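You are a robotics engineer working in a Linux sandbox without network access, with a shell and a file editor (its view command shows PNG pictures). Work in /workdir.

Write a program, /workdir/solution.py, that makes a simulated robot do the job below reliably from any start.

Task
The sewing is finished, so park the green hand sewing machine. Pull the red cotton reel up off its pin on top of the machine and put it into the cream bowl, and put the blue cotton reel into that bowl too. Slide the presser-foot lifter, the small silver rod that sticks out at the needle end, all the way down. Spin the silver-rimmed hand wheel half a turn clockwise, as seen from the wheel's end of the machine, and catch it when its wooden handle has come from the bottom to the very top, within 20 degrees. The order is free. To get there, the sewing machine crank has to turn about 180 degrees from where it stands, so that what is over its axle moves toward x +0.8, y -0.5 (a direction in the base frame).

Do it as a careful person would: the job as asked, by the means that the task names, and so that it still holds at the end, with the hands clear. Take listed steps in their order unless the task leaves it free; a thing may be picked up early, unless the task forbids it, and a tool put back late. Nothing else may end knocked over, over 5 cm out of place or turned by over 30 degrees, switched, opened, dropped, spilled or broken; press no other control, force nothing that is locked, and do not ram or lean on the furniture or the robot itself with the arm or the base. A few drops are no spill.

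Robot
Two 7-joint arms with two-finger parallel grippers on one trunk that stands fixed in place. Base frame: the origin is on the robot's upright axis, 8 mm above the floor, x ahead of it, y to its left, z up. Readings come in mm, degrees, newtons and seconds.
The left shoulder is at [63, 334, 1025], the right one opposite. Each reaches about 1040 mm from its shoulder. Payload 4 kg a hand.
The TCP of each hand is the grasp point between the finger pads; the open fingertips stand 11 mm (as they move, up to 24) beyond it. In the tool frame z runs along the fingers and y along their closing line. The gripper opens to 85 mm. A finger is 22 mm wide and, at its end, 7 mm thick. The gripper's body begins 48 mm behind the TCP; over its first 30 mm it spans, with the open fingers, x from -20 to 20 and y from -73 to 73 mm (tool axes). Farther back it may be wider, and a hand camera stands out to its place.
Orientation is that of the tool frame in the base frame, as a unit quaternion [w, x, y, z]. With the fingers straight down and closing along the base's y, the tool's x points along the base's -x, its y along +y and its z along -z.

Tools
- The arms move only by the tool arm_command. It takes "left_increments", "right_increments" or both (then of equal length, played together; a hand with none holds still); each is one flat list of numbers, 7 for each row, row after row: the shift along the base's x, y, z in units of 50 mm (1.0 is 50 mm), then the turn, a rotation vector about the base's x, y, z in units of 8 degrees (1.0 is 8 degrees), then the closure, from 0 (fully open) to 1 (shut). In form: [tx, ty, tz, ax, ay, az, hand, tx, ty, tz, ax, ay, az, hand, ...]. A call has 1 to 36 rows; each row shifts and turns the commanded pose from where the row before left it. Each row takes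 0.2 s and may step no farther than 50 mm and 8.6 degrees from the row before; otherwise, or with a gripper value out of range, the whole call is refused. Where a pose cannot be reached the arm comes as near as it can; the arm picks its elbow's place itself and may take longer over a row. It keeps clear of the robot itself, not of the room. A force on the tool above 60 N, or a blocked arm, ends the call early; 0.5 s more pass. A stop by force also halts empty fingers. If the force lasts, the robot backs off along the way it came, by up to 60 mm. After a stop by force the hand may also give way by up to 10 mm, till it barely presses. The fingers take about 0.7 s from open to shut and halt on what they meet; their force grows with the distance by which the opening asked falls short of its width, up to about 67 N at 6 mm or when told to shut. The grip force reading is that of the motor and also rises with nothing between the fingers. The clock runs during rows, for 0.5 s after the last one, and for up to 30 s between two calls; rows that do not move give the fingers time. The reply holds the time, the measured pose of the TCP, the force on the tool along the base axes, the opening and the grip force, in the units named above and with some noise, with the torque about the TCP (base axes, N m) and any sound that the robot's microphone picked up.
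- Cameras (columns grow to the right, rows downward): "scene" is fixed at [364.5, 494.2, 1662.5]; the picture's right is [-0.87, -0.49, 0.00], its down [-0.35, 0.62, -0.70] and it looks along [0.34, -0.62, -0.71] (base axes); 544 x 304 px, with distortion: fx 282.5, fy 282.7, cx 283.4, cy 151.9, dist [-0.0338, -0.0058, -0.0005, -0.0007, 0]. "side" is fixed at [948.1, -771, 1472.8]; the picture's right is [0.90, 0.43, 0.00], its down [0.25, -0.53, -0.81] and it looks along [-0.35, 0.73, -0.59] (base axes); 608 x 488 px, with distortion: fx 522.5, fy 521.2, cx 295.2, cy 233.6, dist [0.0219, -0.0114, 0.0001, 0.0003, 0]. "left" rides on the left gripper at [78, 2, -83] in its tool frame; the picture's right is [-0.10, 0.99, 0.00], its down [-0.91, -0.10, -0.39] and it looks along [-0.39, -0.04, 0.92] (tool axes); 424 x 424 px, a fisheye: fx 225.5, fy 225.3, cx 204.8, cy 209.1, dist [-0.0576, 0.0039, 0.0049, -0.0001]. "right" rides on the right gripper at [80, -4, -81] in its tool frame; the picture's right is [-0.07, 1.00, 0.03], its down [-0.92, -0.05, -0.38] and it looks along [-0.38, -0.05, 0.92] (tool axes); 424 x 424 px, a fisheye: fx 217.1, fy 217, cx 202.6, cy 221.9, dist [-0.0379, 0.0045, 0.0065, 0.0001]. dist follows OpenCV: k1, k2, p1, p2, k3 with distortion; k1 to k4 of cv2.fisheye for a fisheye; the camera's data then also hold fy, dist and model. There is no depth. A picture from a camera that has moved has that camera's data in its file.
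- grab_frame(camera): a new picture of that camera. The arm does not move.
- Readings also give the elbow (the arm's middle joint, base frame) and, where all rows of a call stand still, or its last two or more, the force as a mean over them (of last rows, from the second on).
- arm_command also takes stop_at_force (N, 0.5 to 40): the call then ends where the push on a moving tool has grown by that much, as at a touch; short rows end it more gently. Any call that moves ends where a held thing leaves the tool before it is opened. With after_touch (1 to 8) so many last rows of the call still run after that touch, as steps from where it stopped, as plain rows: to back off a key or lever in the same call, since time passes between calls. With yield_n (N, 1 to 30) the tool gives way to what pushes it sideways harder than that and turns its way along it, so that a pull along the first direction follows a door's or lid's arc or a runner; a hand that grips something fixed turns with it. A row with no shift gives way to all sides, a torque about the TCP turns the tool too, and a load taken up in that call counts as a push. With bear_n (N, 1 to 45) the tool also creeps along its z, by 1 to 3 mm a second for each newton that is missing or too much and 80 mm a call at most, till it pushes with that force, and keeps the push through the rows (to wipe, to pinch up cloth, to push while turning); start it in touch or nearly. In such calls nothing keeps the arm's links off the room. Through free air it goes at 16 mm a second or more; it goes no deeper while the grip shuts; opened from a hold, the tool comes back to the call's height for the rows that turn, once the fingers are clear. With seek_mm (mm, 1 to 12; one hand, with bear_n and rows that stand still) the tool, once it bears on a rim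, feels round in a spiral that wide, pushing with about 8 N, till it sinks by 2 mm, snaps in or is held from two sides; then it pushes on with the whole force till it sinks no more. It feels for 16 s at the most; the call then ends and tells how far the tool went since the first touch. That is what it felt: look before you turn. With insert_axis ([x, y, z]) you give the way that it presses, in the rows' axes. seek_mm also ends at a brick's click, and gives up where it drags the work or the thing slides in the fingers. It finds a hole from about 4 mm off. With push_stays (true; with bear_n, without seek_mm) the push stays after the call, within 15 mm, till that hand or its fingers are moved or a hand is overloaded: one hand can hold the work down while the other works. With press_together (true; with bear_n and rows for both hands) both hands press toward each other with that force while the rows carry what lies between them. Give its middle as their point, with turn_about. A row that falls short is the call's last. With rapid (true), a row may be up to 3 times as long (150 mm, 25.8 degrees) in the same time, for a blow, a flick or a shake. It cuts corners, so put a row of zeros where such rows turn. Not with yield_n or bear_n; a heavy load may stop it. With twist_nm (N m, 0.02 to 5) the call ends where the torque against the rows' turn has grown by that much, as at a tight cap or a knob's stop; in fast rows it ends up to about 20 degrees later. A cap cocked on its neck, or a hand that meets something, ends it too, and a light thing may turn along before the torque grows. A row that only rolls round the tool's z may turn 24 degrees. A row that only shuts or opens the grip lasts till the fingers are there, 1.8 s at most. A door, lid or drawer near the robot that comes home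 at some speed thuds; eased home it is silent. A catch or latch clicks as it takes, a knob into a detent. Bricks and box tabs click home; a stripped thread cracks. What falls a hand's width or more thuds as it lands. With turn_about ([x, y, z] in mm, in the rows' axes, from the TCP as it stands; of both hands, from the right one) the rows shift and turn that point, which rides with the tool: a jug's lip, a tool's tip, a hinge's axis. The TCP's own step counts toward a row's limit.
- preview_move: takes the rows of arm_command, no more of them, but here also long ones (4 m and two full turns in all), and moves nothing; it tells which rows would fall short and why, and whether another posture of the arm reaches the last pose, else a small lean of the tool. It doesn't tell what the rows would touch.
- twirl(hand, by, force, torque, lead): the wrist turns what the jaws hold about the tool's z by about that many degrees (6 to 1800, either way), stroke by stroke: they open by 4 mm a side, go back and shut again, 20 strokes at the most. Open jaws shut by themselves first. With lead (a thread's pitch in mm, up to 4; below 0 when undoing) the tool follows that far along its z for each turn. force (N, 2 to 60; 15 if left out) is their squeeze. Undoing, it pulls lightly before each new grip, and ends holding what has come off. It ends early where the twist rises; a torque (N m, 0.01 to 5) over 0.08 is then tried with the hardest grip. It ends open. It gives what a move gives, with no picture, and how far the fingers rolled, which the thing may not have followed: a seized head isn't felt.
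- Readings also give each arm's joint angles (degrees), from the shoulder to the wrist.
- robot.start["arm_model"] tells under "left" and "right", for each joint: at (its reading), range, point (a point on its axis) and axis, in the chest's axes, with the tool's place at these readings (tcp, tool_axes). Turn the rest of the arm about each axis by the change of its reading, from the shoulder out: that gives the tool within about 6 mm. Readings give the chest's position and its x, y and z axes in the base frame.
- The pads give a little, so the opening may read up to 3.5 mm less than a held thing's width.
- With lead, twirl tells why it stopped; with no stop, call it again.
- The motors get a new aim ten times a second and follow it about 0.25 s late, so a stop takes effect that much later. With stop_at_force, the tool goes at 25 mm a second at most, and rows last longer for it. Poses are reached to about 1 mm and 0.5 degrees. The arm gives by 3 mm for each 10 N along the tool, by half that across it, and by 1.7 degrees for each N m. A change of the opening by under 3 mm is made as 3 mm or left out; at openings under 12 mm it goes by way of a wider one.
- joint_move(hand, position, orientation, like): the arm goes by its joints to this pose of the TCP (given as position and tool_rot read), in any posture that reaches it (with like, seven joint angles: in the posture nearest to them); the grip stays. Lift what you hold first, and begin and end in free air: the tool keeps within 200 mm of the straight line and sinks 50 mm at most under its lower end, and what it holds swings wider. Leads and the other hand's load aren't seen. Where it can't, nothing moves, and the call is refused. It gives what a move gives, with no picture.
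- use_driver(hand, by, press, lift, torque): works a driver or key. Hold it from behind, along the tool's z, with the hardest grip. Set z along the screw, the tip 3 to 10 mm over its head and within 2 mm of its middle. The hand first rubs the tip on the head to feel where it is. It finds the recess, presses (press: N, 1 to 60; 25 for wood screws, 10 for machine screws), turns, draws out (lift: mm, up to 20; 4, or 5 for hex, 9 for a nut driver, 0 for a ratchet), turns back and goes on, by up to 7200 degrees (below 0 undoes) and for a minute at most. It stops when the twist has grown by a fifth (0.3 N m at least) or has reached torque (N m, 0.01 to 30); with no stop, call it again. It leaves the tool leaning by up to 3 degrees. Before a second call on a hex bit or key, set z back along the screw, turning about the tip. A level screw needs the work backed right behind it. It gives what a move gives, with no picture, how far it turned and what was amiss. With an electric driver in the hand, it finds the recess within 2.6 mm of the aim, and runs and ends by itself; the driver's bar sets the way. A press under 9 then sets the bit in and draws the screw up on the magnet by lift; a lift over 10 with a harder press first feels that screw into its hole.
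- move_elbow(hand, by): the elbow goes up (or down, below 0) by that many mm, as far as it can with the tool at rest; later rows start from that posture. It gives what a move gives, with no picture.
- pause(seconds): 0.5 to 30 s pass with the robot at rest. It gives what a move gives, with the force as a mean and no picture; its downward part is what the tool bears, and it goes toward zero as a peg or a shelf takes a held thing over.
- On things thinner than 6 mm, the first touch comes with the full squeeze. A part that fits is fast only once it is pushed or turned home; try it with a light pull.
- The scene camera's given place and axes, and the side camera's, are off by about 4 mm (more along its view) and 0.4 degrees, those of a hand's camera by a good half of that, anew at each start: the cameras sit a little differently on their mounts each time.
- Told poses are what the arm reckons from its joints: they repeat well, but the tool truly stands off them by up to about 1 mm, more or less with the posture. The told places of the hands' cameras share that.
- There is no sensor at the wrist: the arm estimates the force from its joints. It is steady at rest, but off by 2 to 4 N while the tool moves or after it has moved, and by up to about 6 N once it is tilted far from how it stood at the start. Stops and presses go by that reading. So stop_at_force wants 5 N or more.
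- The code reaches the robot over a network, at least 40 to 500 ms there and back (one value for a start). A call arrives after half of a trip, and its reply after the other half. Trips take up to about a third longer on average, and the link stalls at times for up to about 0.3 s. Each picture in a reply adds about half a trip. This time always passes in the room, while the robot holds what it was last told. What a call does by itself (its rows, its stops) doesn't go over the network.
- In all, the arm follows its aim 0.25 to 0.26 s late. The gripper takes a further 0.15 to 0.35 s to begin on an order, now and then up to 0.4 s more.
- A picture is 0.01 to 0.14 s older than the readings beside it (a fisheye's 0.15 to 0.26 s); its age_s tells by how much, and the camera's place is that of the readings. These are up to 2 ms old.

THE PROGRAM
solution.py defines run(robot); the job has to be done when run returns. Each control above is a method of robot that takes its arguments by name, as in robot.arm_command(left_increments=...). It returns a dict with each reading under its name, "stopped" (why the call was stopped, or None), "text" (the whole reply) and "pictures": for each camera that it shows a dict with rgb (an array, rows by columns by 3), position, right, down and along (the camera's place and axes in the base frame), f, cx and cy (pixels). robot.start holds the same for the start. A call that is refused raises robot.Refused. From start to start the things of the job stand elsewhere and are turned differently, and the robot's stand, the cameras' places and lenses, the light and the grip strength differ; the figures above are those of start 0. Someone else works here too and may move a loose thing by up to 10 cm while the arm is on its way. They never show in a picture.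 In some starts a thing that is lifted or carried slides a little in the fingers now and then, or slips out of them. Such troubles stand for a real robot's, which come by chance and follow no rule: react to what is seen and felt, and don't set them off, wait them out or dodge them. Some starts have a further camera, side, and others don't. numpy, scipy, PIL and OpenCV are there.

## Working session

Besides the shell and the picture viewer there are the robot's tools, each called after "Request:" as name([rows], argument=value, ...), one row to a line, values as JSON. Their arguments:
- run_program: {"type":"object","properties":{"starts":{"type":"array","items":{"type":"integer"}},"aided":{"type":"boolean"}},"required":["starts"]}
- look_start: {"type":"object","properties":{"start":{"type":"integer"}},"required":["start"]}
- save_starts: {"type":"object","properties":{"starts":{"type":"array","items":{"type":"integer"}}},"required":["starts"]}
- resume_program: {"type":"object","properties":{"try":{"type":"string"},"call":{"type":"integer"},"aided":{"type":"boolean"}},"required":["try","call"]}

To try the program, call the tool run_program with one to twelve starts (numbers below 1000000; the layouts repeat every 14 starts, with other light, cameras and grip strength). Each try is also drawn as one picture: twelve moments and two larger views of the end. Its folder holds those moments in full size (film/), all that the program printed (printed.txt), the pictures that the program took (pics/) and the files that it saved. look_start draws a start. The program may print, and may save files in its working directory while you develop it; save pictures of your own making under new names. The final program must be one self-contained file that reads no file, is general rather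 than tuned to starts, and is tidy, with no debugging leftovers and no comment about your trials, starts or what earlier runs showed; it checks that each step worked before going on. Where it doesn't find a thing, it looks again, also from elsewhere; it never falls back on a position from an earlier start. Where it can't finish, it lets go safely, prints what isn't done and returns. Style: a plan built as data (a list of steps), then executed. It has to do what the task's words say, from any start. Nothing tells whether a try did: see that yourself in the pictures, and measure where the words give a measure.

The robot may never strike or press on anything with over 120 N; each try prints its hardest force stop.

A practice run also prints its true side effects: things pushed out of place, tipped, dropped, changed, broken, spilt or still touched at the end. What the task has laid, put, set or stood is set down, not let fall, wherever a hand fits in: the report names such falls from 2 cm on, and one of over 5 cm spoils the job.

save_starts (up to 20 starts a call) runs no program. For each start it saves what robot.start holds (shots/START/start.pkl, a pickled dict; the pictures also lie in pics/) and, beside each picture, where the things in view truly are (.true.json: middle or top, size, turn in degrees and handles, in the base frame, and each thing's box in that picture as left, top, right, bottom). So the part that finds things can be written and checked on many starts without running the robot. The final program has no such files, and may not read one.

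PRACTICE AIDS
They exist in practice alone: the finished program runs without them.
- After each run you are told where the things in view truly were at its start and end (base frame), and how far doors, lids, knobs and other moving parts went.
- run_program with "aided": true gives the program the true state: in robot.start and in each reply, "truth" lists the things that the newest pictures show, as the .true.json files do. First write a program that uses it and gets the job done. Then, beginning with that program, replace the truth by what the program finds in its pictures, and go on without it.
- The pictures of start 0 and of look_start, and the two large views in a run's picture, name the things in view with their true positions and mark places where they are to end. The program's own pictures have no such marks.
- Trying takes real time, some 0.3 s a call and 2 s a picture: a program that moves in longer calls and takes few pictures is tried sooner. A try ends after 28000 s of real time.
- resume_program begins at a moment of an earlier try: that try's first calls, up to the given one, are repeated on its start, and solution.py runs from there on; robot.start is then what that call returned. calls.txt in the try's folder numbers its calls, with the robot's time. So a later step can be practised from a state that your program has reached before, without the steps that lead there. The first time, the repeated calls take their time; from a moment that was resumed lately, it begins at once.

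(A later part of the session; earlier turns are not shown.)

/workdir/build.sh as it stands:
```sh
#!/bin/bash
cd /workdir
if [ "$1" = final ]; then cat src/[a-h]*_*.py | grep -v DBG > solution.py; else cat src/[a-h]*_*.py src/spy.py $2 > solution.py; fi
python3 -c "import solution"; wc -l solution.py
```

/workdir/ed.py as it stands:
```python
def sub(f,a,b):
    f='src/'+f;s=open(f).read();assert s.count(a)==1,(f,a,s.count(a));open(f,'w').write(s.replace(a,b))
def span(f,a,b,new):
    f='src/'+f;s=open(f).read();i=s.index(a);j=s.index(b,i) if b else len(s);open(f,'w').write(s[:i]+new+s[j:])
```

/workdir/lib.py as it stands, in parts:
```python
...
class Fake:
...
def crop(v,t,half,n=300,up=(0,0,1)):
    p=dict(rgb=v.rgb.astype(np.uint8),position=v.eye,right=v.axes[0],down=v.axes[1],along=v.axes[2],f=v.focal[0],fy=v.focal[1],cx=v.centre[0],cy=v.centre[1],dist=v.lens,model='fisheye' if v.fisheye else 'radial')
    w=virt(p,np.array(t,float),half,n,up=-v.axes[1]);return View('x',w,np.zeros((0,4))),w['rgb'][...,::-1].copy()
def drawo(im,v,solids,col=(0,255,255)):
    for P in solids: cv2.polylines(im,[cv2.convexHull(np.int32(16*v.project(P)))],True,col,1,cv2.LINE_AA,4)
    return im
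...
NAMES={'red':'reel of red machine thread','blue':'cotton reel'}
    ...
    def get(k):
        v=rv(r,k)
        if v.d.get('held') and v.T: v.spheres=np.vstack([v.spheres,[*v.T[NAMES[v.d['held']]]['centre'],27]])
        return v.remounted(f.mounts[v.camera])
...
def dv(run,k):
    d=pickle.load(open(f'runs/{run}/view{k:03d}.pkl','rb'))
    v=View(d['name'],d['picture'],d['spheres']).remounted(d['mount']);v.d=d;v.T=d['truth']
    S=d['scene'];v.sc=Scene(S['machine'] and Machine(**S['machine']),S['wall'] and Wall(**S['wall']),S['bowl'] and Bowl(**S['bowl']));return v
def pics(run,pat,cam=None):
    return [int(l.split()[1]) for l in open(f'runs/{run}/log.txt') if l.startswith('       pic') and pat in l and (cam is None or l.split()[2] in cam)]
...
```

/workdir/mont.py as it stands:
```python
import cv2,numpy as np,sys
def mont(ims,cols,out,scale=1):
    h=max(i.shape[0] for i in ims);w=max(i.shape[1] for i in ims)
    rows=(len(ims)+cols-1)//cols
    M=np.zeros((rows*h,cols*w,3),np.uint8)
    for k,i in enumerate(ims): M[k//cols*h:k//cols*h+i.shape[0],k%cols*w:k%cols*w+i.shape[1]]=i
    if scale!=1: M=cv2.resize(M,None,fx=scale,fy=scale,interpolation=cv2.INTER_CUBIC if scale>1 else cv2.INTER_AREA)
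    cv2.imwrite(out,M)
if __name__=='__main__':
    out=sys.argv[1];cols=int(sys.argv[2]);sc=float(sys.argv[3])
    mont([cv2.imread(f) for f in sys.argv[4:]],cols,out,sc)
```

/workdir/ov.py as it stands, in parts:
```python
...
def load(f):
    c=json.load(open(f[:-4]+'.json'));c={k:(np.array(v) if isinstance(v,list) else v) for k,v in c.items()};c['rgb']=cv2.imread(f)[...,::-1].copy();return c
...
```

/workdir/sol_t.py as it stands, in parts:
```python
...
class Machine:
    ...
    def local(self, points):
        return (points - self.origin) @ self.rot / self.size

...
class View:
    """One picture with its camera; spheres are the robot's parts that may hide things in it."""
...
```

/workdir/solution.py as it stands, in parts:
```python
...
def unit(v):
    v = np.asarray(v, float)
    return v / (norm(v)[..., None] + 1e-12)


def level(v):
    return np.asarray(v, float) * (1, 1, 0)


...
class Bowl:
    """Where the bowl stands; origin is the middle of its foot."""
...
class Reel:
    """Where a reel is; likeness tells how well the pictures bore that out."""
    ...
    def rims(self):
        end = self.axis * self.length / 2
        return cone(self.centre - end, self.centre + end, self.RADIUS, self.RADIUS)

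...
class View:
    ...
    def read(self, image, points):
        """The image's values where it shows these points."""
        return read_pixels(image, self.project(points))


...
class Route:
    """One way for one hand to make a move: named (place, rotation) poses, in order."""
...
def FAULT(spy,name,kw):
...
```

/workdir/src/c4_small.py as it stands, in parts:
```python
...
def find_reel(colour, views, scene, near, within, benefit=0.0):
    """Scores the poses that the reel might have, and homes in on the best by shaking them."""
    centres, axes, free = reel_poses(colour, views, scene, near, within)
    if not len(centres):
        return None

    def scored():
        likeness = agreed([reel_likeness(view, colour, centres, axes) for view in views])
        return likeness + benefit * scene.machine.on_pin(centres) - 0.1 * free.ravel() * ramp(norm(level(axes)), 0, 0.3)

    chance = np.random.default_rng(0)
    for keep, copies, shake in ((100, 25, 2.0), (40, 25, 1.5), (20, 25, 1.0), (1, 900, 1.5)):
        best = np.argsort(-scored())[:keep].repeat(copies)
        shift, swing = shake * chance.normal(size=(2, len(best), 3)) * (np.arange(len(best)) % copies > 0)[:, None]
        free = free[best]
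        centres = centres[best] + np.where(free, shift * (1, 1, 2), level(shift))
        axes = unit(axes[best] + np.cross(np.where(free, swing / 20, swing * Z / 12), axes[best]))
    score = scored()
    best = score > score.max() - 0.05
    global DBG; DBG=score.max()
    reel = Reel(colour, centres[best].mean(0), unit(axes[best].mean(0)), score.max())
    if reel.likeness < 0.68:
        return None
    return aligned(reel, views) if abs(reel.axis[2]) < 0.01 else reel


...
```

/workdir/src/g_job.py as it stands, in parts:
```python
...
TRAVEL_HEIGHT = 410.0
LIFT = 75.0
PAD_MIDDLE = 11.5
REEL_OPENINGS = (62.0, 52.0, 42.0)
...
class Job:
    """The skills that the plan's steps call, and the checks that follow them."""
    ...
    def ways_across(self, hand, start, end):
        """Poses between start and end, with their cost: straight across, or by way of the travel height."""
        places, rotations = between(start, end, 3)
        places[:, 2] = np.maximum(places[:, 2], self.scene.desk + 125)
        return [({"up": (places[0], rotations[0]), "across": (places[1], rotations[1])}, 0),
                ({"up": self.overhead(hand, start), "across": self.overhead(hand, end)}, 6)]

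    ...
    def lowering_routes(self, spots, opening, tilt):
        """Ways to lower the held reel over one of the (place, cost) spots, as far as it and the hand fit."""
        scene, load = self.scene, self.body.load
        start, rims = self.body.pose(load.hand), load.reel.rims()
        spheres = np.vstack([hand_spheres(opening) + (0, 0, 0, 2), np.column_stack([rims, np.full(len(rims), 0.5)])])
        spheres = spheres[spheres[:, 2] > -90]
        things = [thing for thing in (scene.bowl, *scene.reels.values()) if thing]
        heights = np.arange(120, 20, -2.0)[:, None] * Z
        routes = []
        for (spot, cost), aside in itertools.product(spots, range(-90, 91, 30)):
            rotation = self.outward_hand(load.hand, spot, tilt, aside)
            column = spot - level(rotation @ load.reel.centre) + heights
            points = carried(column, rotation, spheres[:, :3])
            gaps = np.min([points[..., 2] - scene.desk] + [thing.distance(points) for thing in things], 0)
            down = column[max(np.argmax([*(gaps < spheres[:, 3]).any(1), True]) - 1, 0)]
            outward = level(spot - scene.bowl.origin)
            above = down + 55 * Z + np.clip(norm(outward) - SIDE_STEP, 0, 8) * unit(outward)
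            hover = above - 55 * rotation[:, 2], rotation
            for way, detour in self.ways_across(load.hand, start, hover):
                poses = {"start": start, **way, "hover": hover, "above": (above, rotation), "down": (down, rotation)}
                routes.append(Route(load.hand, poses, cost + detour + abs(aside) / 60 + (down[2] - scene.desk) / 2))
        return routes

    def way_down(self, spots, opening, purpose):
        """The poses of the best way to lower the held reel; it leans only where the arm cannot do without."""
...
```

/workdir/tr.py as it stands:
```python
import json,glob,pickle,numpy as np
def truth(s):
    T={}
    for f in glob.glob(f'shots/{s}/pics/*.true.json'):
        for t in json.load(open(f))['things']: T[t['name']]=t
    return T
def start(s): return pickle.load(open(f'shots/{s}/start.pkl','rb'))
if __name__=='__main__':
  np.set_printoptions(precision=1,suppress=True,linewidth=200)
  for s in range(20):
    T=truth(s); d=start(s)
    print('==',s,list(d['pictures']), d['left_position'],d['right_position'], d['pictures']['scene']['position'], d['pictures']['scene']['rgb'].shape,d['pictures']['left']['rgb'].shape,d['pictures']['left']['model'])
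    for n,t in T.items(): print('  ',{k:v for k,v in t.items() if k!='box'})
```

View /workdir/v/a.png

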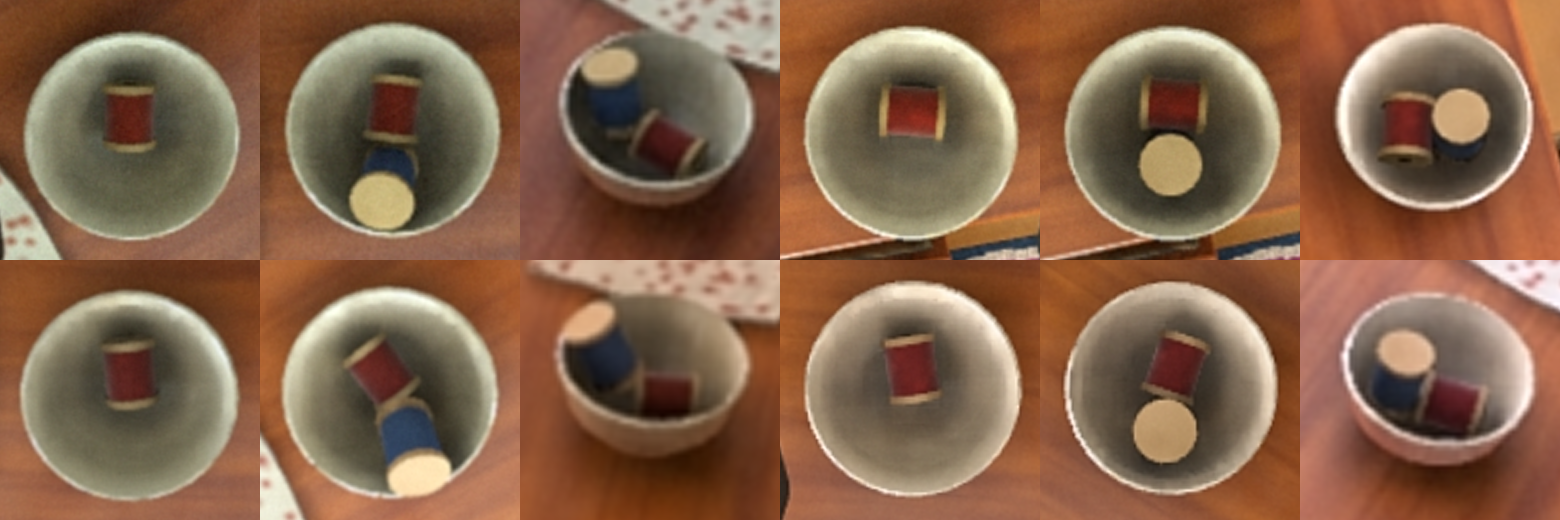

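```bash
cd /workdir && python3 - <<'E'
from ed import *
sub('c4_small.py','if abs(reel.axis[2]) < 0.01 else reel','if abs(reel.axis[2]) < 0.4 else reel')
sub('g_job.py','''            hover = above - 55 * rotation[:, 2], rotation
            for way, detour in self.ways_across(load.hand, start, hover):
                poses = {"start": start, **way, "hover": hover, "above": (above, rotation), "down": (down, rotation)}
                routes.append(Route(load.hand, poses, cost + detour + abs(aside) / 60 + (down[2] - scene.desk) / 2))
''','''            hover = above - 55 * rotation[:, 2], rotation
            points_inward = abs(unit(outward) @ rotation @ load.reel.axis)
            cost += abs(aside) / 60 + (down[2] - scene.desk) / 2 + 6 * points_inward
            for way, detour in self.ways_across(load.hand, start, hover):
                poses = {"start": start, **way, "hover": hover, "above": (above, rotation), "down": (down, rotation)}
                routes.append(Route(load.hand, poses, cost + detour))
''')
E
python3 - <<'E'
from lib import *
ims=[]
for run in [f'014_start{s}' for s in (2,4,8,11)]+[f'013_start{s}' for s in (0,3,9,12)]:
    ks=pics(run,"'put_in_bowl']")
    for pair,cols in ((ks[:2],['red' if run!='013_start0' else 'blue']),(ks[-2:],['blue','red'])):
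        vs=[dv(run,k) for k in pair];v=vs[1];w,im=crop(v,v.T['sugar basin']['centre'],70,190)
        for c in cols:
            r=v.sc.reels[c]=find_reel(c,vs,v.sc,v.sc.bowl.origin,42)
            print(run,c,r and (r.centre-v.T[NAMES[c]]['centre'],round(r.likeness,2)),end=' | ')
            if r: drawo(im,w,[r.rims()])
        ims.append(im)
    print()
mont(ims,8,'v/a.png')
E
./build.sh final; grep -n "DBG\|spy\|Spy\|TRUTH\|open(" solution.py; python3 - <<'E'
import ast,re
src=open('/workdir/solution.py').read();t=ast.parse(src)
names=set()
for n in ast.walk(t):
    if isinstance(n,(ast.FunctionDef,ast.ClassDef)): names.add(n.name)
    if isinstance(n,ast.Name) and isinstance(n.ctx,ast.Store): names.add(n.id)
    if isinstance(n,ast.alias): names.add(n.asname or n.name)
print('used once:',[n for n in names if len(re.findall(r'\b'+n+r'\b',src))<2])
for f in ast.walk(t):
    if isinstance(f,ast.FunctionDef):
        st={n.id for n in ast.walk(f) if isinstance(n,ast.Name) and isinstance(n.ctx,ast.Store)}|{a.arg for a in f.args.args};ld={n.id for n in ast.walk(f) if isinstance(n,ast.Name) and isinstance(n.ctx,ast.Load)}
        if st-ld-{'_'}: print(f.name,st-ld)
E
```

```text
014_start2 red (array([ -3.7,  -1.1, -10.1]), np.float64(0.76)) | 014_start2 blue (array([-3.8, -3.4, -0.2]), np.float64(0.99)) | 014_start2 red (array([  0.5,  -0.2, -18. ]), np.float64(0.8)) | 
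014_start4 red (array([ 0.7,  0.4, -8.1]), np.float64(0.86)) | 014_start4 blue (array([ 4.3,  0.7, 16.1]), np.float64(1.0)) | 014_start4 red (array([-0.6, -1.8, -3.3]), np.float64(0.89)) | 
014_start8 red (array([-0.2, -3.7, -6.8]), np.float64(0.9)) | 014_start8 blue (array([ -3.9,   4.2, -33.2]), np.float64(0.9)) | 014_start8 red (array([0.6, 0.7, 1.5]), np.float64(0.9)) | 
014_start11 red (array([3. , 0.9, 5.8]), np.float64(0.9)) | 014_start11 blue (array([1.2, 5.9, 8.2]), np.float64(1.0)) | 014_start11 red (array([ 1.8,  2.2, -3.6]), np.float64(0.9)) | 
013_start0 blue (array([ 1.5, -0.4,  2.6]), np.float64(0.99)) | 013_start0 blue (array([-2.3, -1.6,  3.5]), np.float64(0.85)) | 013_start0 red (array([ 0.7,  0.1, -0.5]), np.float64(0.91)) | 
013_start3 red (array([ 0.5, -2.1,  5. ]), np.float64(0.99)) | 013_start3 blue (array([-2.4,  0.6, -7.3]), np.float64(0.97)) | 013_start3 red (array([ 0.2, -1.4, -4.1]), np.float64(1.0)) | 
013_start9 red (array([ 0.2, -0.3,  4.1]), np.float64(1.0)) | 013_start9 blue (array([ 0.2,  0.2, -0.3]), np.float64(0.91)) | 013_start9 red (array([0.9, 1.1, 6.7]), np.float64(0.98)) | 
013_start12 red (array([ 1.3, -1.1,  4.9]), np.float64(0.98)) | 013_start12 blue (array([-0.4, -0.3, -4.7]), np.float64(0.96)) | 013_start12 red (array([ 3.7, -0.6,  6.3]), np.float64(0.96)) | 
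1769 solution.py
used once: ['LIFT']
```

View /workdir/v/a.png

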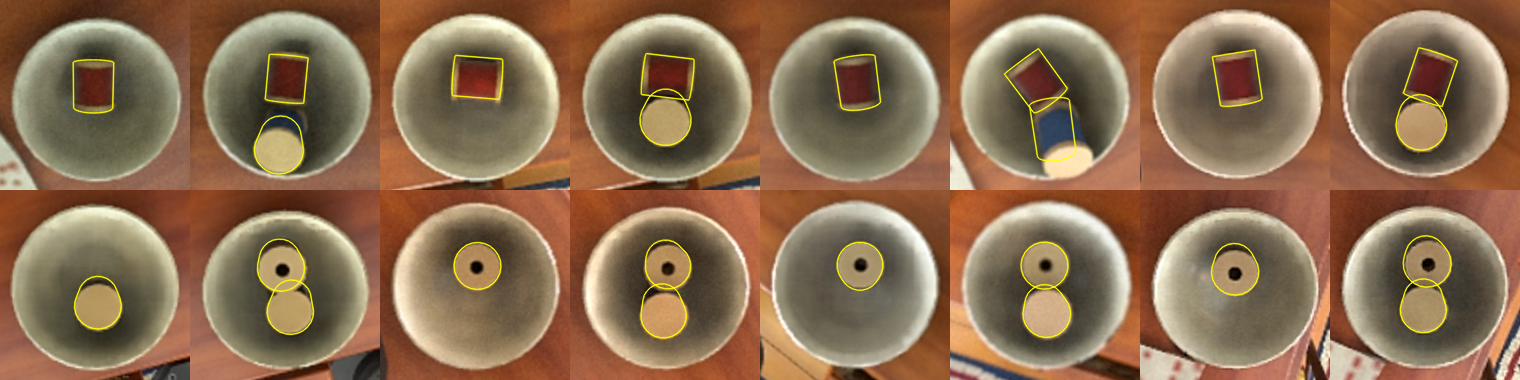

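```bash
cd /workdir && python3 - <<'E'
from ed import *
sub('g_job.py','LIFT = 75.0\n','')
sub('c4_small.py','''level(shift))
''','''level(shift))
        centres[:, 2:] = np.maximum(centres[:, 2:], scene.desk + Reel.RADIUS + Bowl.WALL * free)
''')
E
python3 - <<'E'
from lib import *
for run in [f'014_start{s}' for s in (2,4,8,11)]+[f'013_start{s}' for s in (3,9)]:
    ks=pics(run,"'put_in_bowl']");print(run,end=' ')
    for pair,cols in ((ks[:2],['red']),(ks[-2:],['blue','red'])):
        vs=[dv(run,k) for k in pair];v=vs[1]
        for c in cols:
            r=v.sc.reels[c]=find_reel(c,vs,v.sc,v.sc.bowl.origin,42)
            print(c,r and (r.centre-v.T[NAMES[c]]['centre']),r and '%.2f'%r.likeness,end=' | ')
    print()
E
./build.sh final; awk 'length>120{print FNR": "length}' solution.py; grep -c "DBG\|truth\|FAULT" solution.py
```

```text
014_start2 red [-1.1  0.   0. ] 0.73 | blue [-3.8 -3.4 -0.2] 0.99 | red [1.8 0.3 2.2] 0.73 | 
014_start4 red [1.1 1.5 1. ] 0.82 | blue [ 4.3  0.7 15.3] 1.00 | red [-2.2 -2.2  2.4] 0.87 | 
014_start8 red [-0.2  0.2  2.1] 0.88 | blue [ -1.6   1.3 -23.6] 0.90 | red [0.8 0.8 3.2] 0.90 | 
014_start11 red [3.  1.  6.5] 0.90 | blue [1.2 5.9 8.2] 1.00 | red [1.5 2.5 0.3] 0.90 | 
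013_start3 red [ 1.  -1.6  4. ] 0.99 | blue [-1.7  0.2 -5.3] 0.97 | red [ 0.4 -1.5 -3.4] 1.00 | 
013_start9 red [ 0.3 -0.3  4.1] 1.00 | blue [0.3 0.6 0. ] 0.91 | red [0.9 1.1 6.7] 0.98 | 
1769 solution.py
0
```

Request:
run_program(starts=[3100,3101,3102,3103,3104,3105,3106])

```text
start 3100: the program ran to its end; ended at 366 s after 149 calls; force stops 0; side effects: none; picture: runs/015_start3100/film.png
truly, at the start (base frame, mm): reel of red machine thread middle [320.0, -819.0, 1023.0], turned -24.0 degrees; sugar basin middle [576.0, -514.0, 795.0], turned 122.0 degrees; cotton reel middle [351.0, -582.0, 790.0], turned -27.0 degrees; presser foot lifter middle [541.0, -766.0, 891.0], slid to 0.2 (shut 0.0, open 27.0); sewing machine crank middle [185.0, -860.0, 968.0], turned to 0.0 degrees (shut 0.0, open 360.0)
truly, at the end (base frame, mm): reel of red machine thread middle [586.0, -521.0, 791.0], turned 22.0 degrees; sugar basin middle [576.0, -512.0, 795.0], turned 121.0 degrees; cotton reel middle [561.0, -503.0, 801.0], turned -28.0 degrees; presser foot lifter middle [541.0, -766.0, 864.0], slid to 27.0 (shut 0.0, open 27.0); sewing machine crank middle [185.0, -860.0, 980.0], turned to 180.1 degrees (shut 0.0, open 360.0)
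truly, parts that move: presser foot lifter slides from 0 (shut) to 27 (open) mm: 0.2 at the start, 0 to 27 on the way, 27 at the end; sewing machine crank turns from 0 (shut) to 360 (open) degrees: 0 at the start, -0.2 to 180.1 on the way, 180.1 at the end; needle bar slides from 0 (shut) to 30 (open) mm: 2 at the start, 2 to 27.7 on the way, 27.7 at the end; sewing table scrap drawer slides from 0 (shut) to 352 (open) mm: 28.7 at the start, 28.7 to 28.7 on the way, 28.7 at the end; sewing table button drawer slides from 0 (shut) to 352 (open) mm: 50.2 at the start, 50.2 to 50.2 on the way, 50.2 at the end; sewing table thread drawer slides from 0 (shut) to 352 (open) mm: 0 at the start, 0 to 0 on the way, 0 at the end
The sewing machine is parked.

start 3101: the program ran to its end; ended at 351 s after 151 calls; force stops 0; side effects: none; picture: runs/015_start3101/film.png
truly, at the start (base frame, mm): reel of red machine thread middle [904.0, 154.0, 1010.0], turned -129.0 degrees; sugar basin middle [605.0, 402.0, 782.0], turned -43.0 degrees; cotton reel middle [681.0, 190.0, 777.0], turned 60.0 degrees; presser foot lifter middle [842.0, 374.0, 878.0], slid to 0.2 (shut 0.0, open 27.0); sewing machine crank middle [949.0, 21.0, 955.0], turned to 0.0 degrees (shut 0.0, open 360.0)
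truly, at the end (base frame, mm): reel of red machine thread middle [591.0, 404.0, 779.0], turned 174.0 degrees; sugar basin middle [605.0, 402.0, 782.0], turned -43.0 degrees; cotton reel middle [628.0, 399.0, 803.0], turned 70.0 degrees; presser foot lifter middle [842.0, 374.0, 851.0], slid to 27.0 (shut 0.0, open 27.0); sewing machine crank middle [949.0, 21.0, 968.0], turned to 178.8 degrees (shut 0.0, open 360.0)
truly, parts that move: presser foot lifter slides from 0 (shut) to 27 (open) mm: 0.2 at the start, 0.2 to 27 on the way, 27 at the end; sewing machine crank turns from 0 (shut) to 360 (open) degrees: 0 at the start, 0 to 178.8 on the way, 178.8 at the end; needle bar slides from 0 (shut) to 30 (open) mm: 2 at the start, 2 to 27.8 on the way, 27.7 at the end; sewing table scrap drawer slides from 0 (shut) to 352 (open) mm: 69.6 at the start, 69.6 to 69.6 on the way, 69.6 at the end; sewing table button drawer slides from 0 (shut) to 352 (open) mm: 0 at the start, 0 to 0 on the way, 0 at the end; sewing table thread drawer slides from 0 (shut) to 352 (open) mm: 0 at the start, 0 to 0 on the way, 0 at the end
The sewing machine is parked.

start 3102: the program ran to its end; ended at 367 s after 161 calls; force stops 0; side effects: none; picture: runs/015_start3102/film.png
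truly, at the start (base frame, mm): reel of red machine thread middle [807.0, 307.0, 1023.0], turned 121.0 degrees; sugar basin middle [464.0, 527.0, 795.0], turned -136.0 degrees; cotton reel middle [587.0, 327.0, 790.0], turned 43.0 degrees; presser foot lifter middle [741.0, 525.0, 891.0], slid to 0.2 (shut 0.0, open 27.0); sewing machine crank middle [856.0, 175.0, 968.0], turned to 0.0 degrees (shut 0.0, open 360.0)
truly, at the end (base frame, mm): reel of red machine thread middle [477.0, 520.0, 793.0], turned 98.0 degrees; sugar basin middle [463.0, 527.0, 795.0], turned -135.0 degrees; cotton reel middle [450.0, 534.0, 798.0], turned 1.0 degrees; presser foot lifter middle [741.0, 525.0, 864.0], slid to 27.0 (shut 0.0, open 27.0); sewing machine crank middle [855.0, 175.0, 980.0], turned to 175.7 degrees (shut 0.0, open 360.0)
truly, parts that move: presser foot lifter slides from 0 (shut) to 27 (open) mm: 0.2 at the start, 0.1 to 27 on the way, 27 at the end; sewing machine crank turns from 0 (shut) to 360 (open) degrees: 0 at the start, 0 to 175.7 on the way, 175.7 at the end; needle bar slides from 0 (shut) to 30 (open) mm: 2 at the start, 2 to 27.7 on the way, 27.3 at the end; sewing table scrap drawer slides from 0 (shut) to 352 (open) mm: 0 at the start, 0 to 0 on the way, 0 at the end; sewing table button drawer slides from 0 (shut) to 352 (open) mm: 66.2 at the start, 66.2 to 66.2 on the way, 66.2 at the end; sewing table thread drawer slides from 0 (shut) to 352 (open) mm: 0 at the start, 0 to 0 on the way, 0 at the end
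The sewing machine is parked.

start 3103: the program ran to its end; ended at 304 s after 134 calls; force stops 0; side effects: none; picture: runs/015_start3103/film.png
truly, at the start (base frame, mm): reel of red machine thread middle [824.0, -81.0, 1012.0], turned -49.0 degrees; sugar basin middle [708.0, 253.0, 784.0], turned 18.0 degrees; cotton reel middle [698.0, 118.0, 779.0], turned -1.0 degrees; presser foot lifter middle [949.0, 110.0, 880.0], slid to 0.2 (shut 0.0, open 27.0); sewing machine crank middle [754.0, -203.0, 957.0], turned to 0.0 degrees (shut 0.0, open 360.0)
truly, at the end (base frame, mm): reel of red machine thread middle [721.0, 255.0, 780.0], turned -22.0 degrees; sugar basin middle [707.0, 253.0, 784.0], turned 18.0 degrees; cotton reel middle [691.0, 256.0, 789.0], turned 24.0 degrees; presser foot lifter middle [949.0, 110.0, 853.0], slid to 27.0 (shut 0.0, open 27.0); sewing machine crank middle [754.0, -203.0, 969.0], turned to 180.1 degrees (shut 0.0, open 360.0)
truly, parts that move: presser foot lifter slides from 0 (shut) to 27 (open) mm: 0.2 at the start, 0.2 to 27 on the way, 27 at the end; sewing machine crank turns from 0 (shut) to 360 (open) degrees: 0 at the start, 0 to 180.1 on the way, 180.1 at the end; needle bar slides from 0 (shut) to 30 (open) mm: 2 at the start, 2 to 27.7 on the way, 27.7 at the end; sewing table button drawer slides from 0 (shut) to 352 (open) mm: 57.4 at the start, 57.4 to 57.4 on the way, 57.4 at the end; sewing table scrap drawer slides from 0 (shut) to 352 (open) mm: 0 at the start, 0 to 0 on the way, 0 at the end; sewing table thread drawer slides from 0 (shut) to 352 (open) mm: 0 at the start, 0 to 0 on the way, 0 at the end
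The sewing machine is parked.

start 3104: the program ran to its end; ended at 289 s after 131 calls; force stops 0; side effects: none; picture: runs/015_start3104/film.png
truly, at the start (base frame, mm): reel of red machine thread middle [283.0, -767.0, 1017.0], turned 13.0 degrees; sugar basin middle [531.0, -397.0, 788.0], turned -110.0 degrees; cotton reel middle [310.0, -463.0, 784.0], turned -60.0 degrees; presser foot lifter middle [507.0, -729.0, 884.0], slid to 0.2 (shut 0.0, open 27.0); sewing machine crank middle [146.0, -799.0, 961.0], turned to 0.0 degrees (shut 0.0, open 360.0)
truly, at the end (base frame, mm): reel of red machine thread middle [546.0, -398.0, 786.0], turned 47.0 degrees; sugar basin middle [530.0, -395.0, 788.0], turned -110.0 degrees; cotton reel middle [516.0, -392.0, 792.0], turned -39.0 degrees; presser foot lifter middle [507.0, -729.0, 858.0], slid to 27.0 (shut 0.0, open 27.0); sewing machine crank middle [146.0, -798.0, 974.0], turned to 179.1 degrees (shut 0.0, open 360.0)
truly, parts that move: presser foot lifter slides from 0 (shut) to 27 (open) mm: 0.2 at the start, 0 to 27 on the way, 27 at the end; sewing machine crank turns from 0 (shut) to 360 (open) degrees: 0 at the start, -0.4 to 179.1 on the way, 179.1 at the end; needle bar slides from 0 (shut) to 30 (open) mm: 2 at the start, 2 to 27.7 on the way, 27.7 at the end; sewing table scrap drawer slides from 0 (shut) to 352 (open) mm: 0 at the start, 0 to 0 on the way, 0 at the end; sewing table button drawer slides from 0 (shut) to 352 (open) mm: 0 at the start, 0 to 0 on the way, 0 at the end; sewing table thread drawer slides from 0 (shut) to 352 (open) mm: 32.2 at the start, 32.2 to 32.2 on the way, 32.2 at the end
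The sewing machine is parked.

start 3105: the program ran to its end; ended at 361 s after 160 calls; force stops 0; side effects: none; picture: runs/015_start3105/film.png
truly, at the start (base frame, mm): reel of red machine thread middle [835.0, 213.0, 1006.0], turned 178.0 degrees; sugar basin middle [498.0, 499.0, 778.0], turned -35.0 degrees; cotton reel middle [613.0, 274.0, 773.0], turned 41.0 degrees; presser foot lifter middle [800.0, 439.0, 874.0], slid to 0.2 (shut 0.0, open 27.0); sewing machine crank middle [864.0, 76.0, 951.0], turned to 0.0 degrees (shut 0.0, open 360.0)
truly, at the end (base frame, mm): reel of red machine thread middle [500.0, 488.0, 774.0], turned 132.0 degrees; sugar basin middle [498.0, 501.0, 778.0], turned -34.0 degrees; cotton reel middle [492.0, 517.0, 784.0], turned -36.0 degrees; presser foot lifter middle [800.0, 439.0, 847.0], slid to 27.0 (shut 0.0, open 27.0); sewing machine crank middle [865.0, 76.0, 963.0], turned to 183.4 degrees (shut 0.0, open 360.0)
truly, parts that move: presser foot lifter slides from 0 (shut) to 27 (open) mm: 0.2 at the start, -0 to 27 on the way, 27 at the end; sewing machine crank turns from 0 (shut) to 360 (open) degrees: 0 at the start, 0 to 183.4 on the way, 183.4 at the end; needle bar slides from 0 (shut) to 30 (open) mm: 2 at the start, 2 to 27.8 on the way, 27.7 at the end; sewing table scrap drawer slides from 0 (shut) to 352 (open) mm: 32.2 at the start, 32.2 to 32.2 on the way, 32.2 at the end; sewing table thread drawer slides from 0 (shut) to 352 (open) mm: 52.4 at the start, 52.4 to 52.4 on the way, 52.4 at the end; sewing table button drawer slides from 0 (shut) to 352 (open) mm: 0 at the start, 0 to 0 on the way, 0 at the end
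The sewing machine is parked.

start 3106: the program ran to its end; ended at 328 s after 140 calls; force stops 0; side effects: none; picture: runs/015_start3106/film.png
truly, at the start (base frame, mm): reel of red machine thread middle [608.0, 436.0, 1018.0], turned 89.0 degrees; sugar basin middle [232.0, 611.0, 789.0], turned 26.0 degrees; cotton reel middle [392.0, 490.0, 785.0], turned 24.0 degrees; presser foot lifter middle [567.0, 660.0, 885.0], slid to 0.2 (shut 0.0, open 27.0); sewing machine crank middle [641.0, 299.0, 962.0], turned to 0.0 degrees (shut 0.0, open 360.0)
truly, at the end (base frame, mm): reel of red machine thread middle [244.0, 603.0, 787.0], turned 75.0 degrees; sugar basin middle [232.0, 612.0, 789.0], turned 26.0 degrees; cotton reel middle [222.0, 623.0, 793.0], turned -19.0 degrees; presser foot lifter middle [567.0, 660.0, 858.0], slid to 27.0 (shut 0.0, open 27.0); sewing machine crank middle [641.0, 299.0, 975.0], turned to 178.8 degrees (shut 0.0, open 360.0)
truly, parts that move: presser foot lifter slides from 0 (shut) to 27 (open) mm: 0.2 at the start, 0 to 27 on the way, 27 at the end; sewing machine crank turns from 0 (shut) to 360 (open) degrees: 0 at the start, 0 to 178.8 on the way, 178.8 at the end; needle bar slides from 0 (shut) to 30 (open) mm: 2 at the start, 2 to 27.7 on the way, 27.7 at the end; sewing table scrap drawer slides from 0 (shut) to 352 (open) mm: 0 at the start, 0 to 0 on the way, 0 at the end; sewing table button drawer slides from 0 (shut) to 352 (open) mm: 0 at the start, 0 to 0 on the way, 0 at the end; sewing table thread drawer slides from 0 (shut) to 352 (open) mm: 32.8 at the start, 32.8 to 32.8 on the way, 32.8 at the end
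The sewing machine is parked.
```

```bash
cd /workdir && cp solution.py solution_v1.py && ls runs/015_start3101/pics | grep png | tr '\n' ' '; cat runs/015_start3101/calls.txt | sed -n 20,95p | awk '{printf "%s:%s:%s ",$1,$2,substr($4,1,4)}'
```

```text
000_left.png 000_right.png 000_scene.png 000_side.png 006_left.png 011_right.png 014_scene.png 016_side.png 024_left.png 027_left.png 038_left.png 042_left.png 050_left.png 053_left.png 061_left.png 065_left.png 075_left.png 079_left.png 086_left.png 090_left.png 096_left.png 098_scene.png 100_side.png 103_left.png 118_left.png 125_right.png 127_scene.png 129_side.png 135_right.png 177_right.png 181_right.png 20:60.2:paus 21:60.5:grab 22:62.2:arm_ 23:65.2:arm_ 24:67.0:arm_ 25:71.2:arm_ 26:72.4:prev 27:78.1:arm_ 28:79.4:paus 29:79.7:grab 30:83.0:arm_ 31:84.3:paus 32:84.6:grab 33:90.1:arm_ 34:91.5:arm_ 35:93.8:arm_ 36:95.9:arm_ 37:97.2:paus 38:97.4:grab 39:99.1:arm_ 40:100.4:paus 41:100.7:grab 42:104.7:arm_ 43:120.7:join 44:121.0:prev 45:125.0:arm_ 46:126.3:paus 47:126.5:grab 48:128.4:arm_ 49:129.6:paus 50:129.9:grab 51:131.6:arm_ 52:134.8:arm_ 53:136.6:arm_ 54:141.7:arm_ 55:144.3:prev 56:147.7:arm_ 57:148.9:paus 58:149.2:grab 59:152.8:arm_ 60:154.1:paus 61:154.3:grab 62:160.1:arm_ 63:161.5:arm_ 64:164.0:arm_ 65:165.8:arm_ 66:167.1:paus 67:167.3:grab 68:169.1:arm_ 69:170.4:paus 70:170.7:grab 71:174.2:arm_ 72:181.2:join 73:181.5:prev 74:182.7:paus 75:183.0:grab 76:184.4:paus 77:184.7:grab 78:186.1:paus 79:186.4:grab 80:190.3:arm_ 81:191.6:paus 82:191.9:grab 83:193.7:arm_ 84:197.6:arm_ 85:199.4:arm_ 86:200.8:arm_ 87:205.2:arm_ 88:206.5:arm_ 89:207.9:arm_ 90:210.1:arm_ 91:212.4:arm_ 92:214.7:arm_ 93:216.4:arm_ 94:217.7:paus 95:218.0:grab 
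```

View /workdir/runs/015_start3101/film.png

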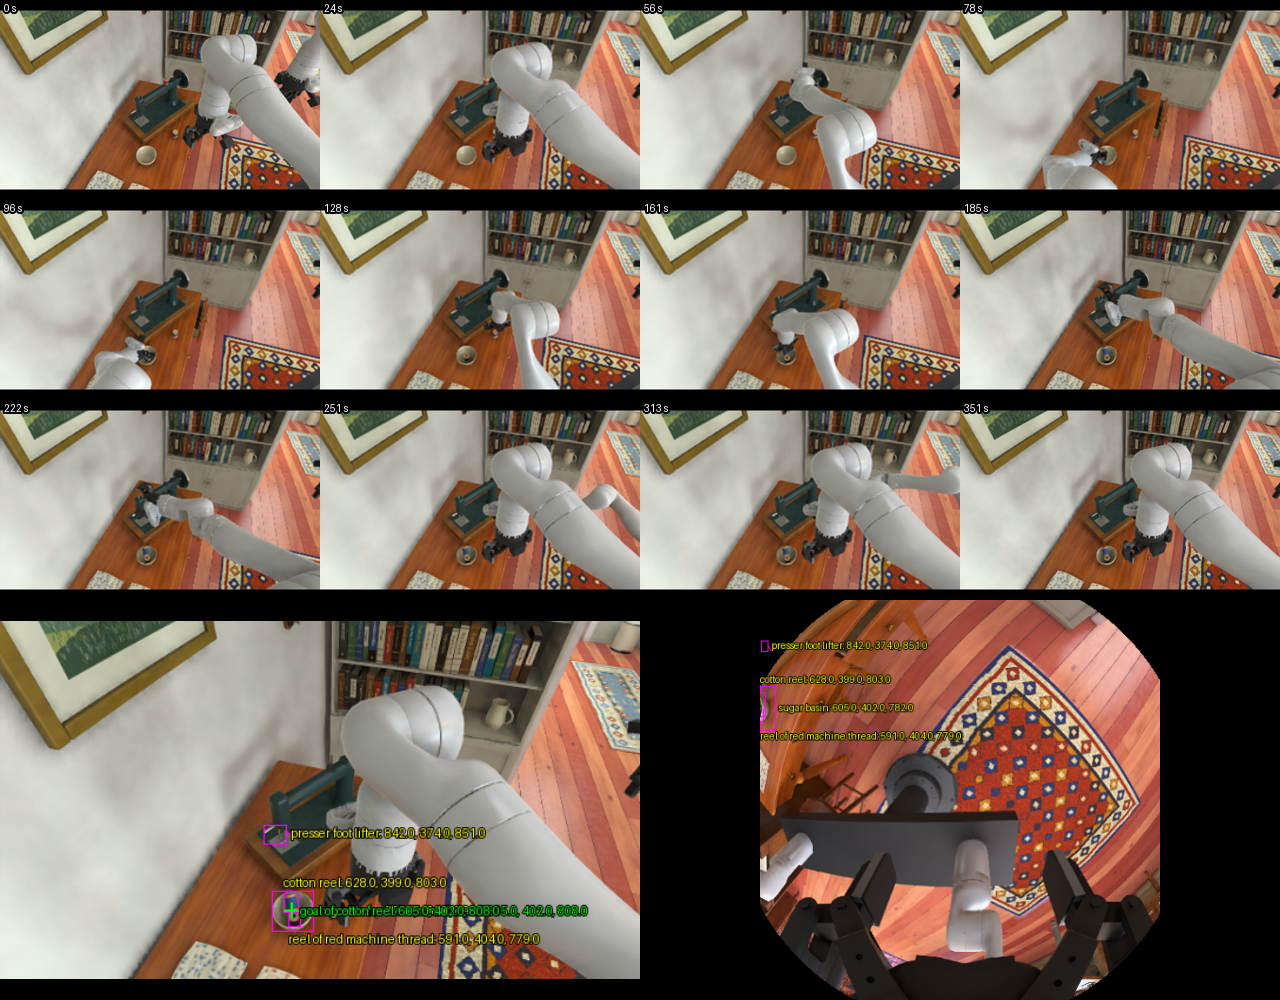

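```bash
cd /workdir && cat > t19.py <<'E'
from lib import *
import json,sys
def pv(run,name):
    p=json.load(open(f'runs/{run}/pics/{name}.json'));p=p.get('camera',p) if isinstance(p.get('camera'),dict) else p
    p['rgb']=cv2.imread(f'runs/{run}/pics/{name}.png')[...,::-1];return View(name.split('_')[1],p,np.zeros((0,4)))
if __name__=='__main__':
    run=sys.argv[1];t=list(map(float,sys.argv[2].split(',')))
    mont([crop(pv(run,n),t,85,300)[1] for n in sys.argv[3:]],5,'v/a.png')
E
python3 t19.py 015_start3101 605,402,790 038_left 042_left 050_left 053_left 075_left 079_left 086_left 090_left 100_side 129_side
```

```text
(no output)
```

View /workdir/v/a.png

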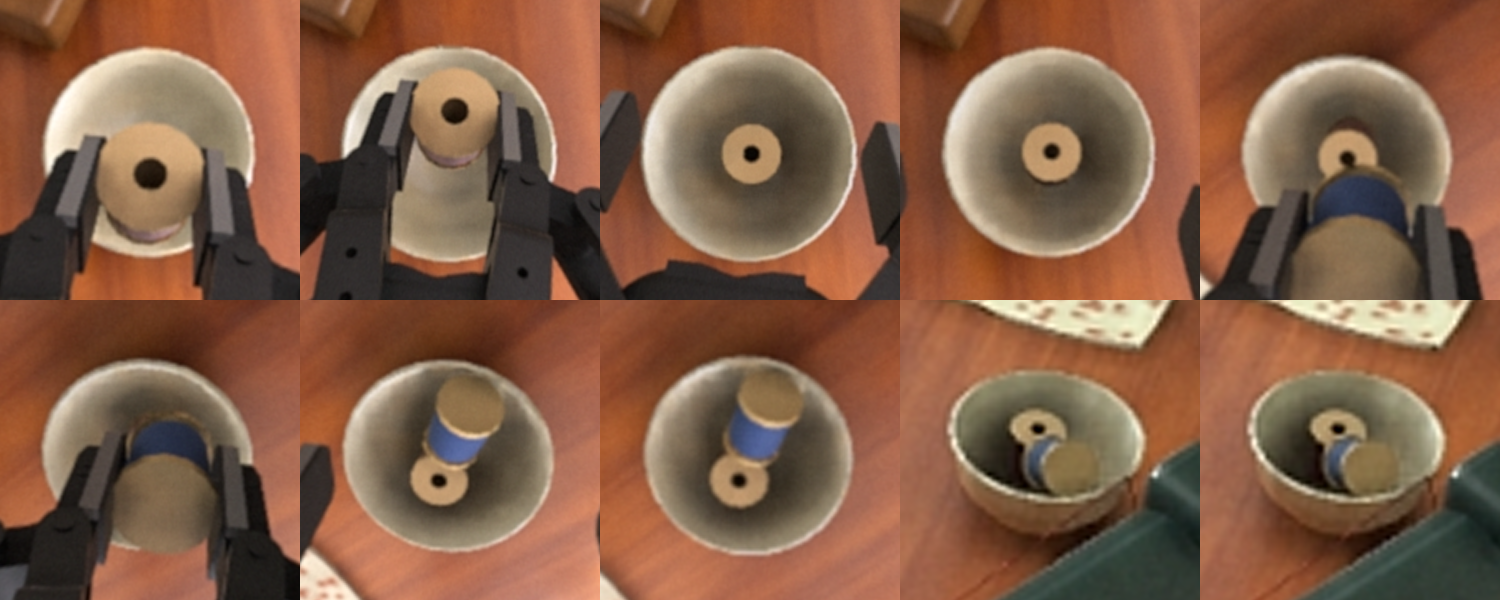

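```bash
cd /workdir && cat > short.py <<'E'


PLAN=PLAN[:3]
_wd=Job.way_down
def _wd2(s,*a):
    pickle.dump((s.scene.__dict__|{k:v and vars(v) for k,v in vars(s.scene).items() if k in('machine','wall','bowl')}|{'reels':{c:r and vars(r) for c,r in s.scene.reels.items()}},s.body.load.hand,vars(s.body.load.reel),s.body.load.tilt,{k:v for k,v in s.body.readings.items() if k!='pictures'}),open('down_%s.pkl'%s.body.load.reel.colour,'wb'))
    p=_wd(s,*a);d,R=p['down'];print('DOWN reel at',d+R@s.body.load.reel.centre-s.scene.bowl.origin,'axis',R@s.body.load.reel.axis,'tilt',s.body.load.tilt,'tcp',s.scene.machine.local(d));return p
Job.way_down=_wd2
E
./build.sh dev short.py
```

```text
1830 solution.py
```

Request:
run_program(starts=[3101], aided=true)

```text
start 3101: the program ran to its end; ended at 165 s after 70 calls; force stops 0; side effects: sewing foot was not taken as far as it goes; picture: runs/016_start3101/film.png
truly, at the start (base frame, mm): reel of red machine thread middle [904.0, 154.0, 1010.0], turned -129.0 degrees; sugar basin middle [605.0, 402.0, 782.0], turned -43.0 degrees; cotton reel middle [681.0, 190.0, 777.0], turned 60.0 degrees; presser foot lifter middle [842.0, 374.0, 878.0], slid to 0.2 (shut 0.0, open 27.0); sewing machine crank middle [949.0, 21.0, 955.0], turned to 0.0 degrees (shut 0.0, open 360.0)
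truly, at the end (base frame, mm): reel of red machine thread middle [622.0, 400.0, 779.0], turned -169.0 degrees; sugar basin middle [607.0, 402.0, 782.0], turned -43.0 degrees; cotton reel middle [583.0, 405.0, 787.0], turned 67.0 degrees; presser foot lifter middle [842.0, 374.0, 878.0], slid to 0.2 (shut 0.0, open 27.0); sewing machine crank middle [949.0, 21.0, 955.0], turned to 0.0 degrees (shut 0.0, open 360.0); quilt patch middle [400.0, 513.0, 760.0], its own corners [[285.0, 509.0, 759.0], [400.0, 402.0, 761.0], [509.0, 516.0, 762.0], [394.0, 622.0, 761.0]], 100% lying open; needle bar middle [829.0, 349.0, 866.0], slid to 2.0 (shut 0.0, open 30.0); quilt patch middle [531.0, 664.0, 760.0], its own corners [[417.0, 660.0, 759.0], [532.0, 553.0, 761.0], [641.0, 666.0, 762.0], [526.0, 773.0, 761.0]], 100% lying open; sewing table button drawer middle [693.0, 306.0, 652.0], slid to 0.0 (shut 0.0, open 352.0); sewing table thread drawer middle [444.0, 522.0, 652.0], slid to 0.0 (shut 0.0, open 352.0); hand sewing machine middle [884.0, 211.0, 897.0], turned -71.0 degrees
truly, parts that move: presser foot lifter slides from 0 (shut) to 27 (open) mm: 0.2 at the start, 0.2 to 0.2 on the way, 0.2 at the end; sewing machine crank turns from 0 (shut) to 360 (open) degrees: 0 at the start, 0 to 0 on the way, 0 at the end; needle bar slides from 0 (shut) to 30 (open) mm: 2 at the start, 2 to 2 on the way, 2 at the end; sewing table scrap drawer slides from 0 (shut) to 352 (open) mm: 69.6 at the start, 69.6 to 69.6 on the way, 69.6 at the end; sewing table button drawer slides from 0 (shut) to 352 (open) mm: 0 at the start, 0 to 0 on the way, 0 at the end; sewing table thread drawer slides from 0 (shut) to 352 (open) mm: 0 at the start, 0 to 0 on the way, 0 at the end
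DOWN reel at [ 9.9 -4.9 32.7] axis [ 0.1 -0.1  1. ] tilt 46 tcp [330.1 198.9  47.9]
DOWN reel at [-28.9  -5.3  51.9] axis [-0. -0.  1.] tilt 12 tcp [335.6 234.4  68.1]
STOP 155 stopped in row 18 (left hand): the force on the tool changed by as much as was asked; the commanded pose now lies on the row's line, as far along as th
The sewing machine is parked.
cpu 27
```

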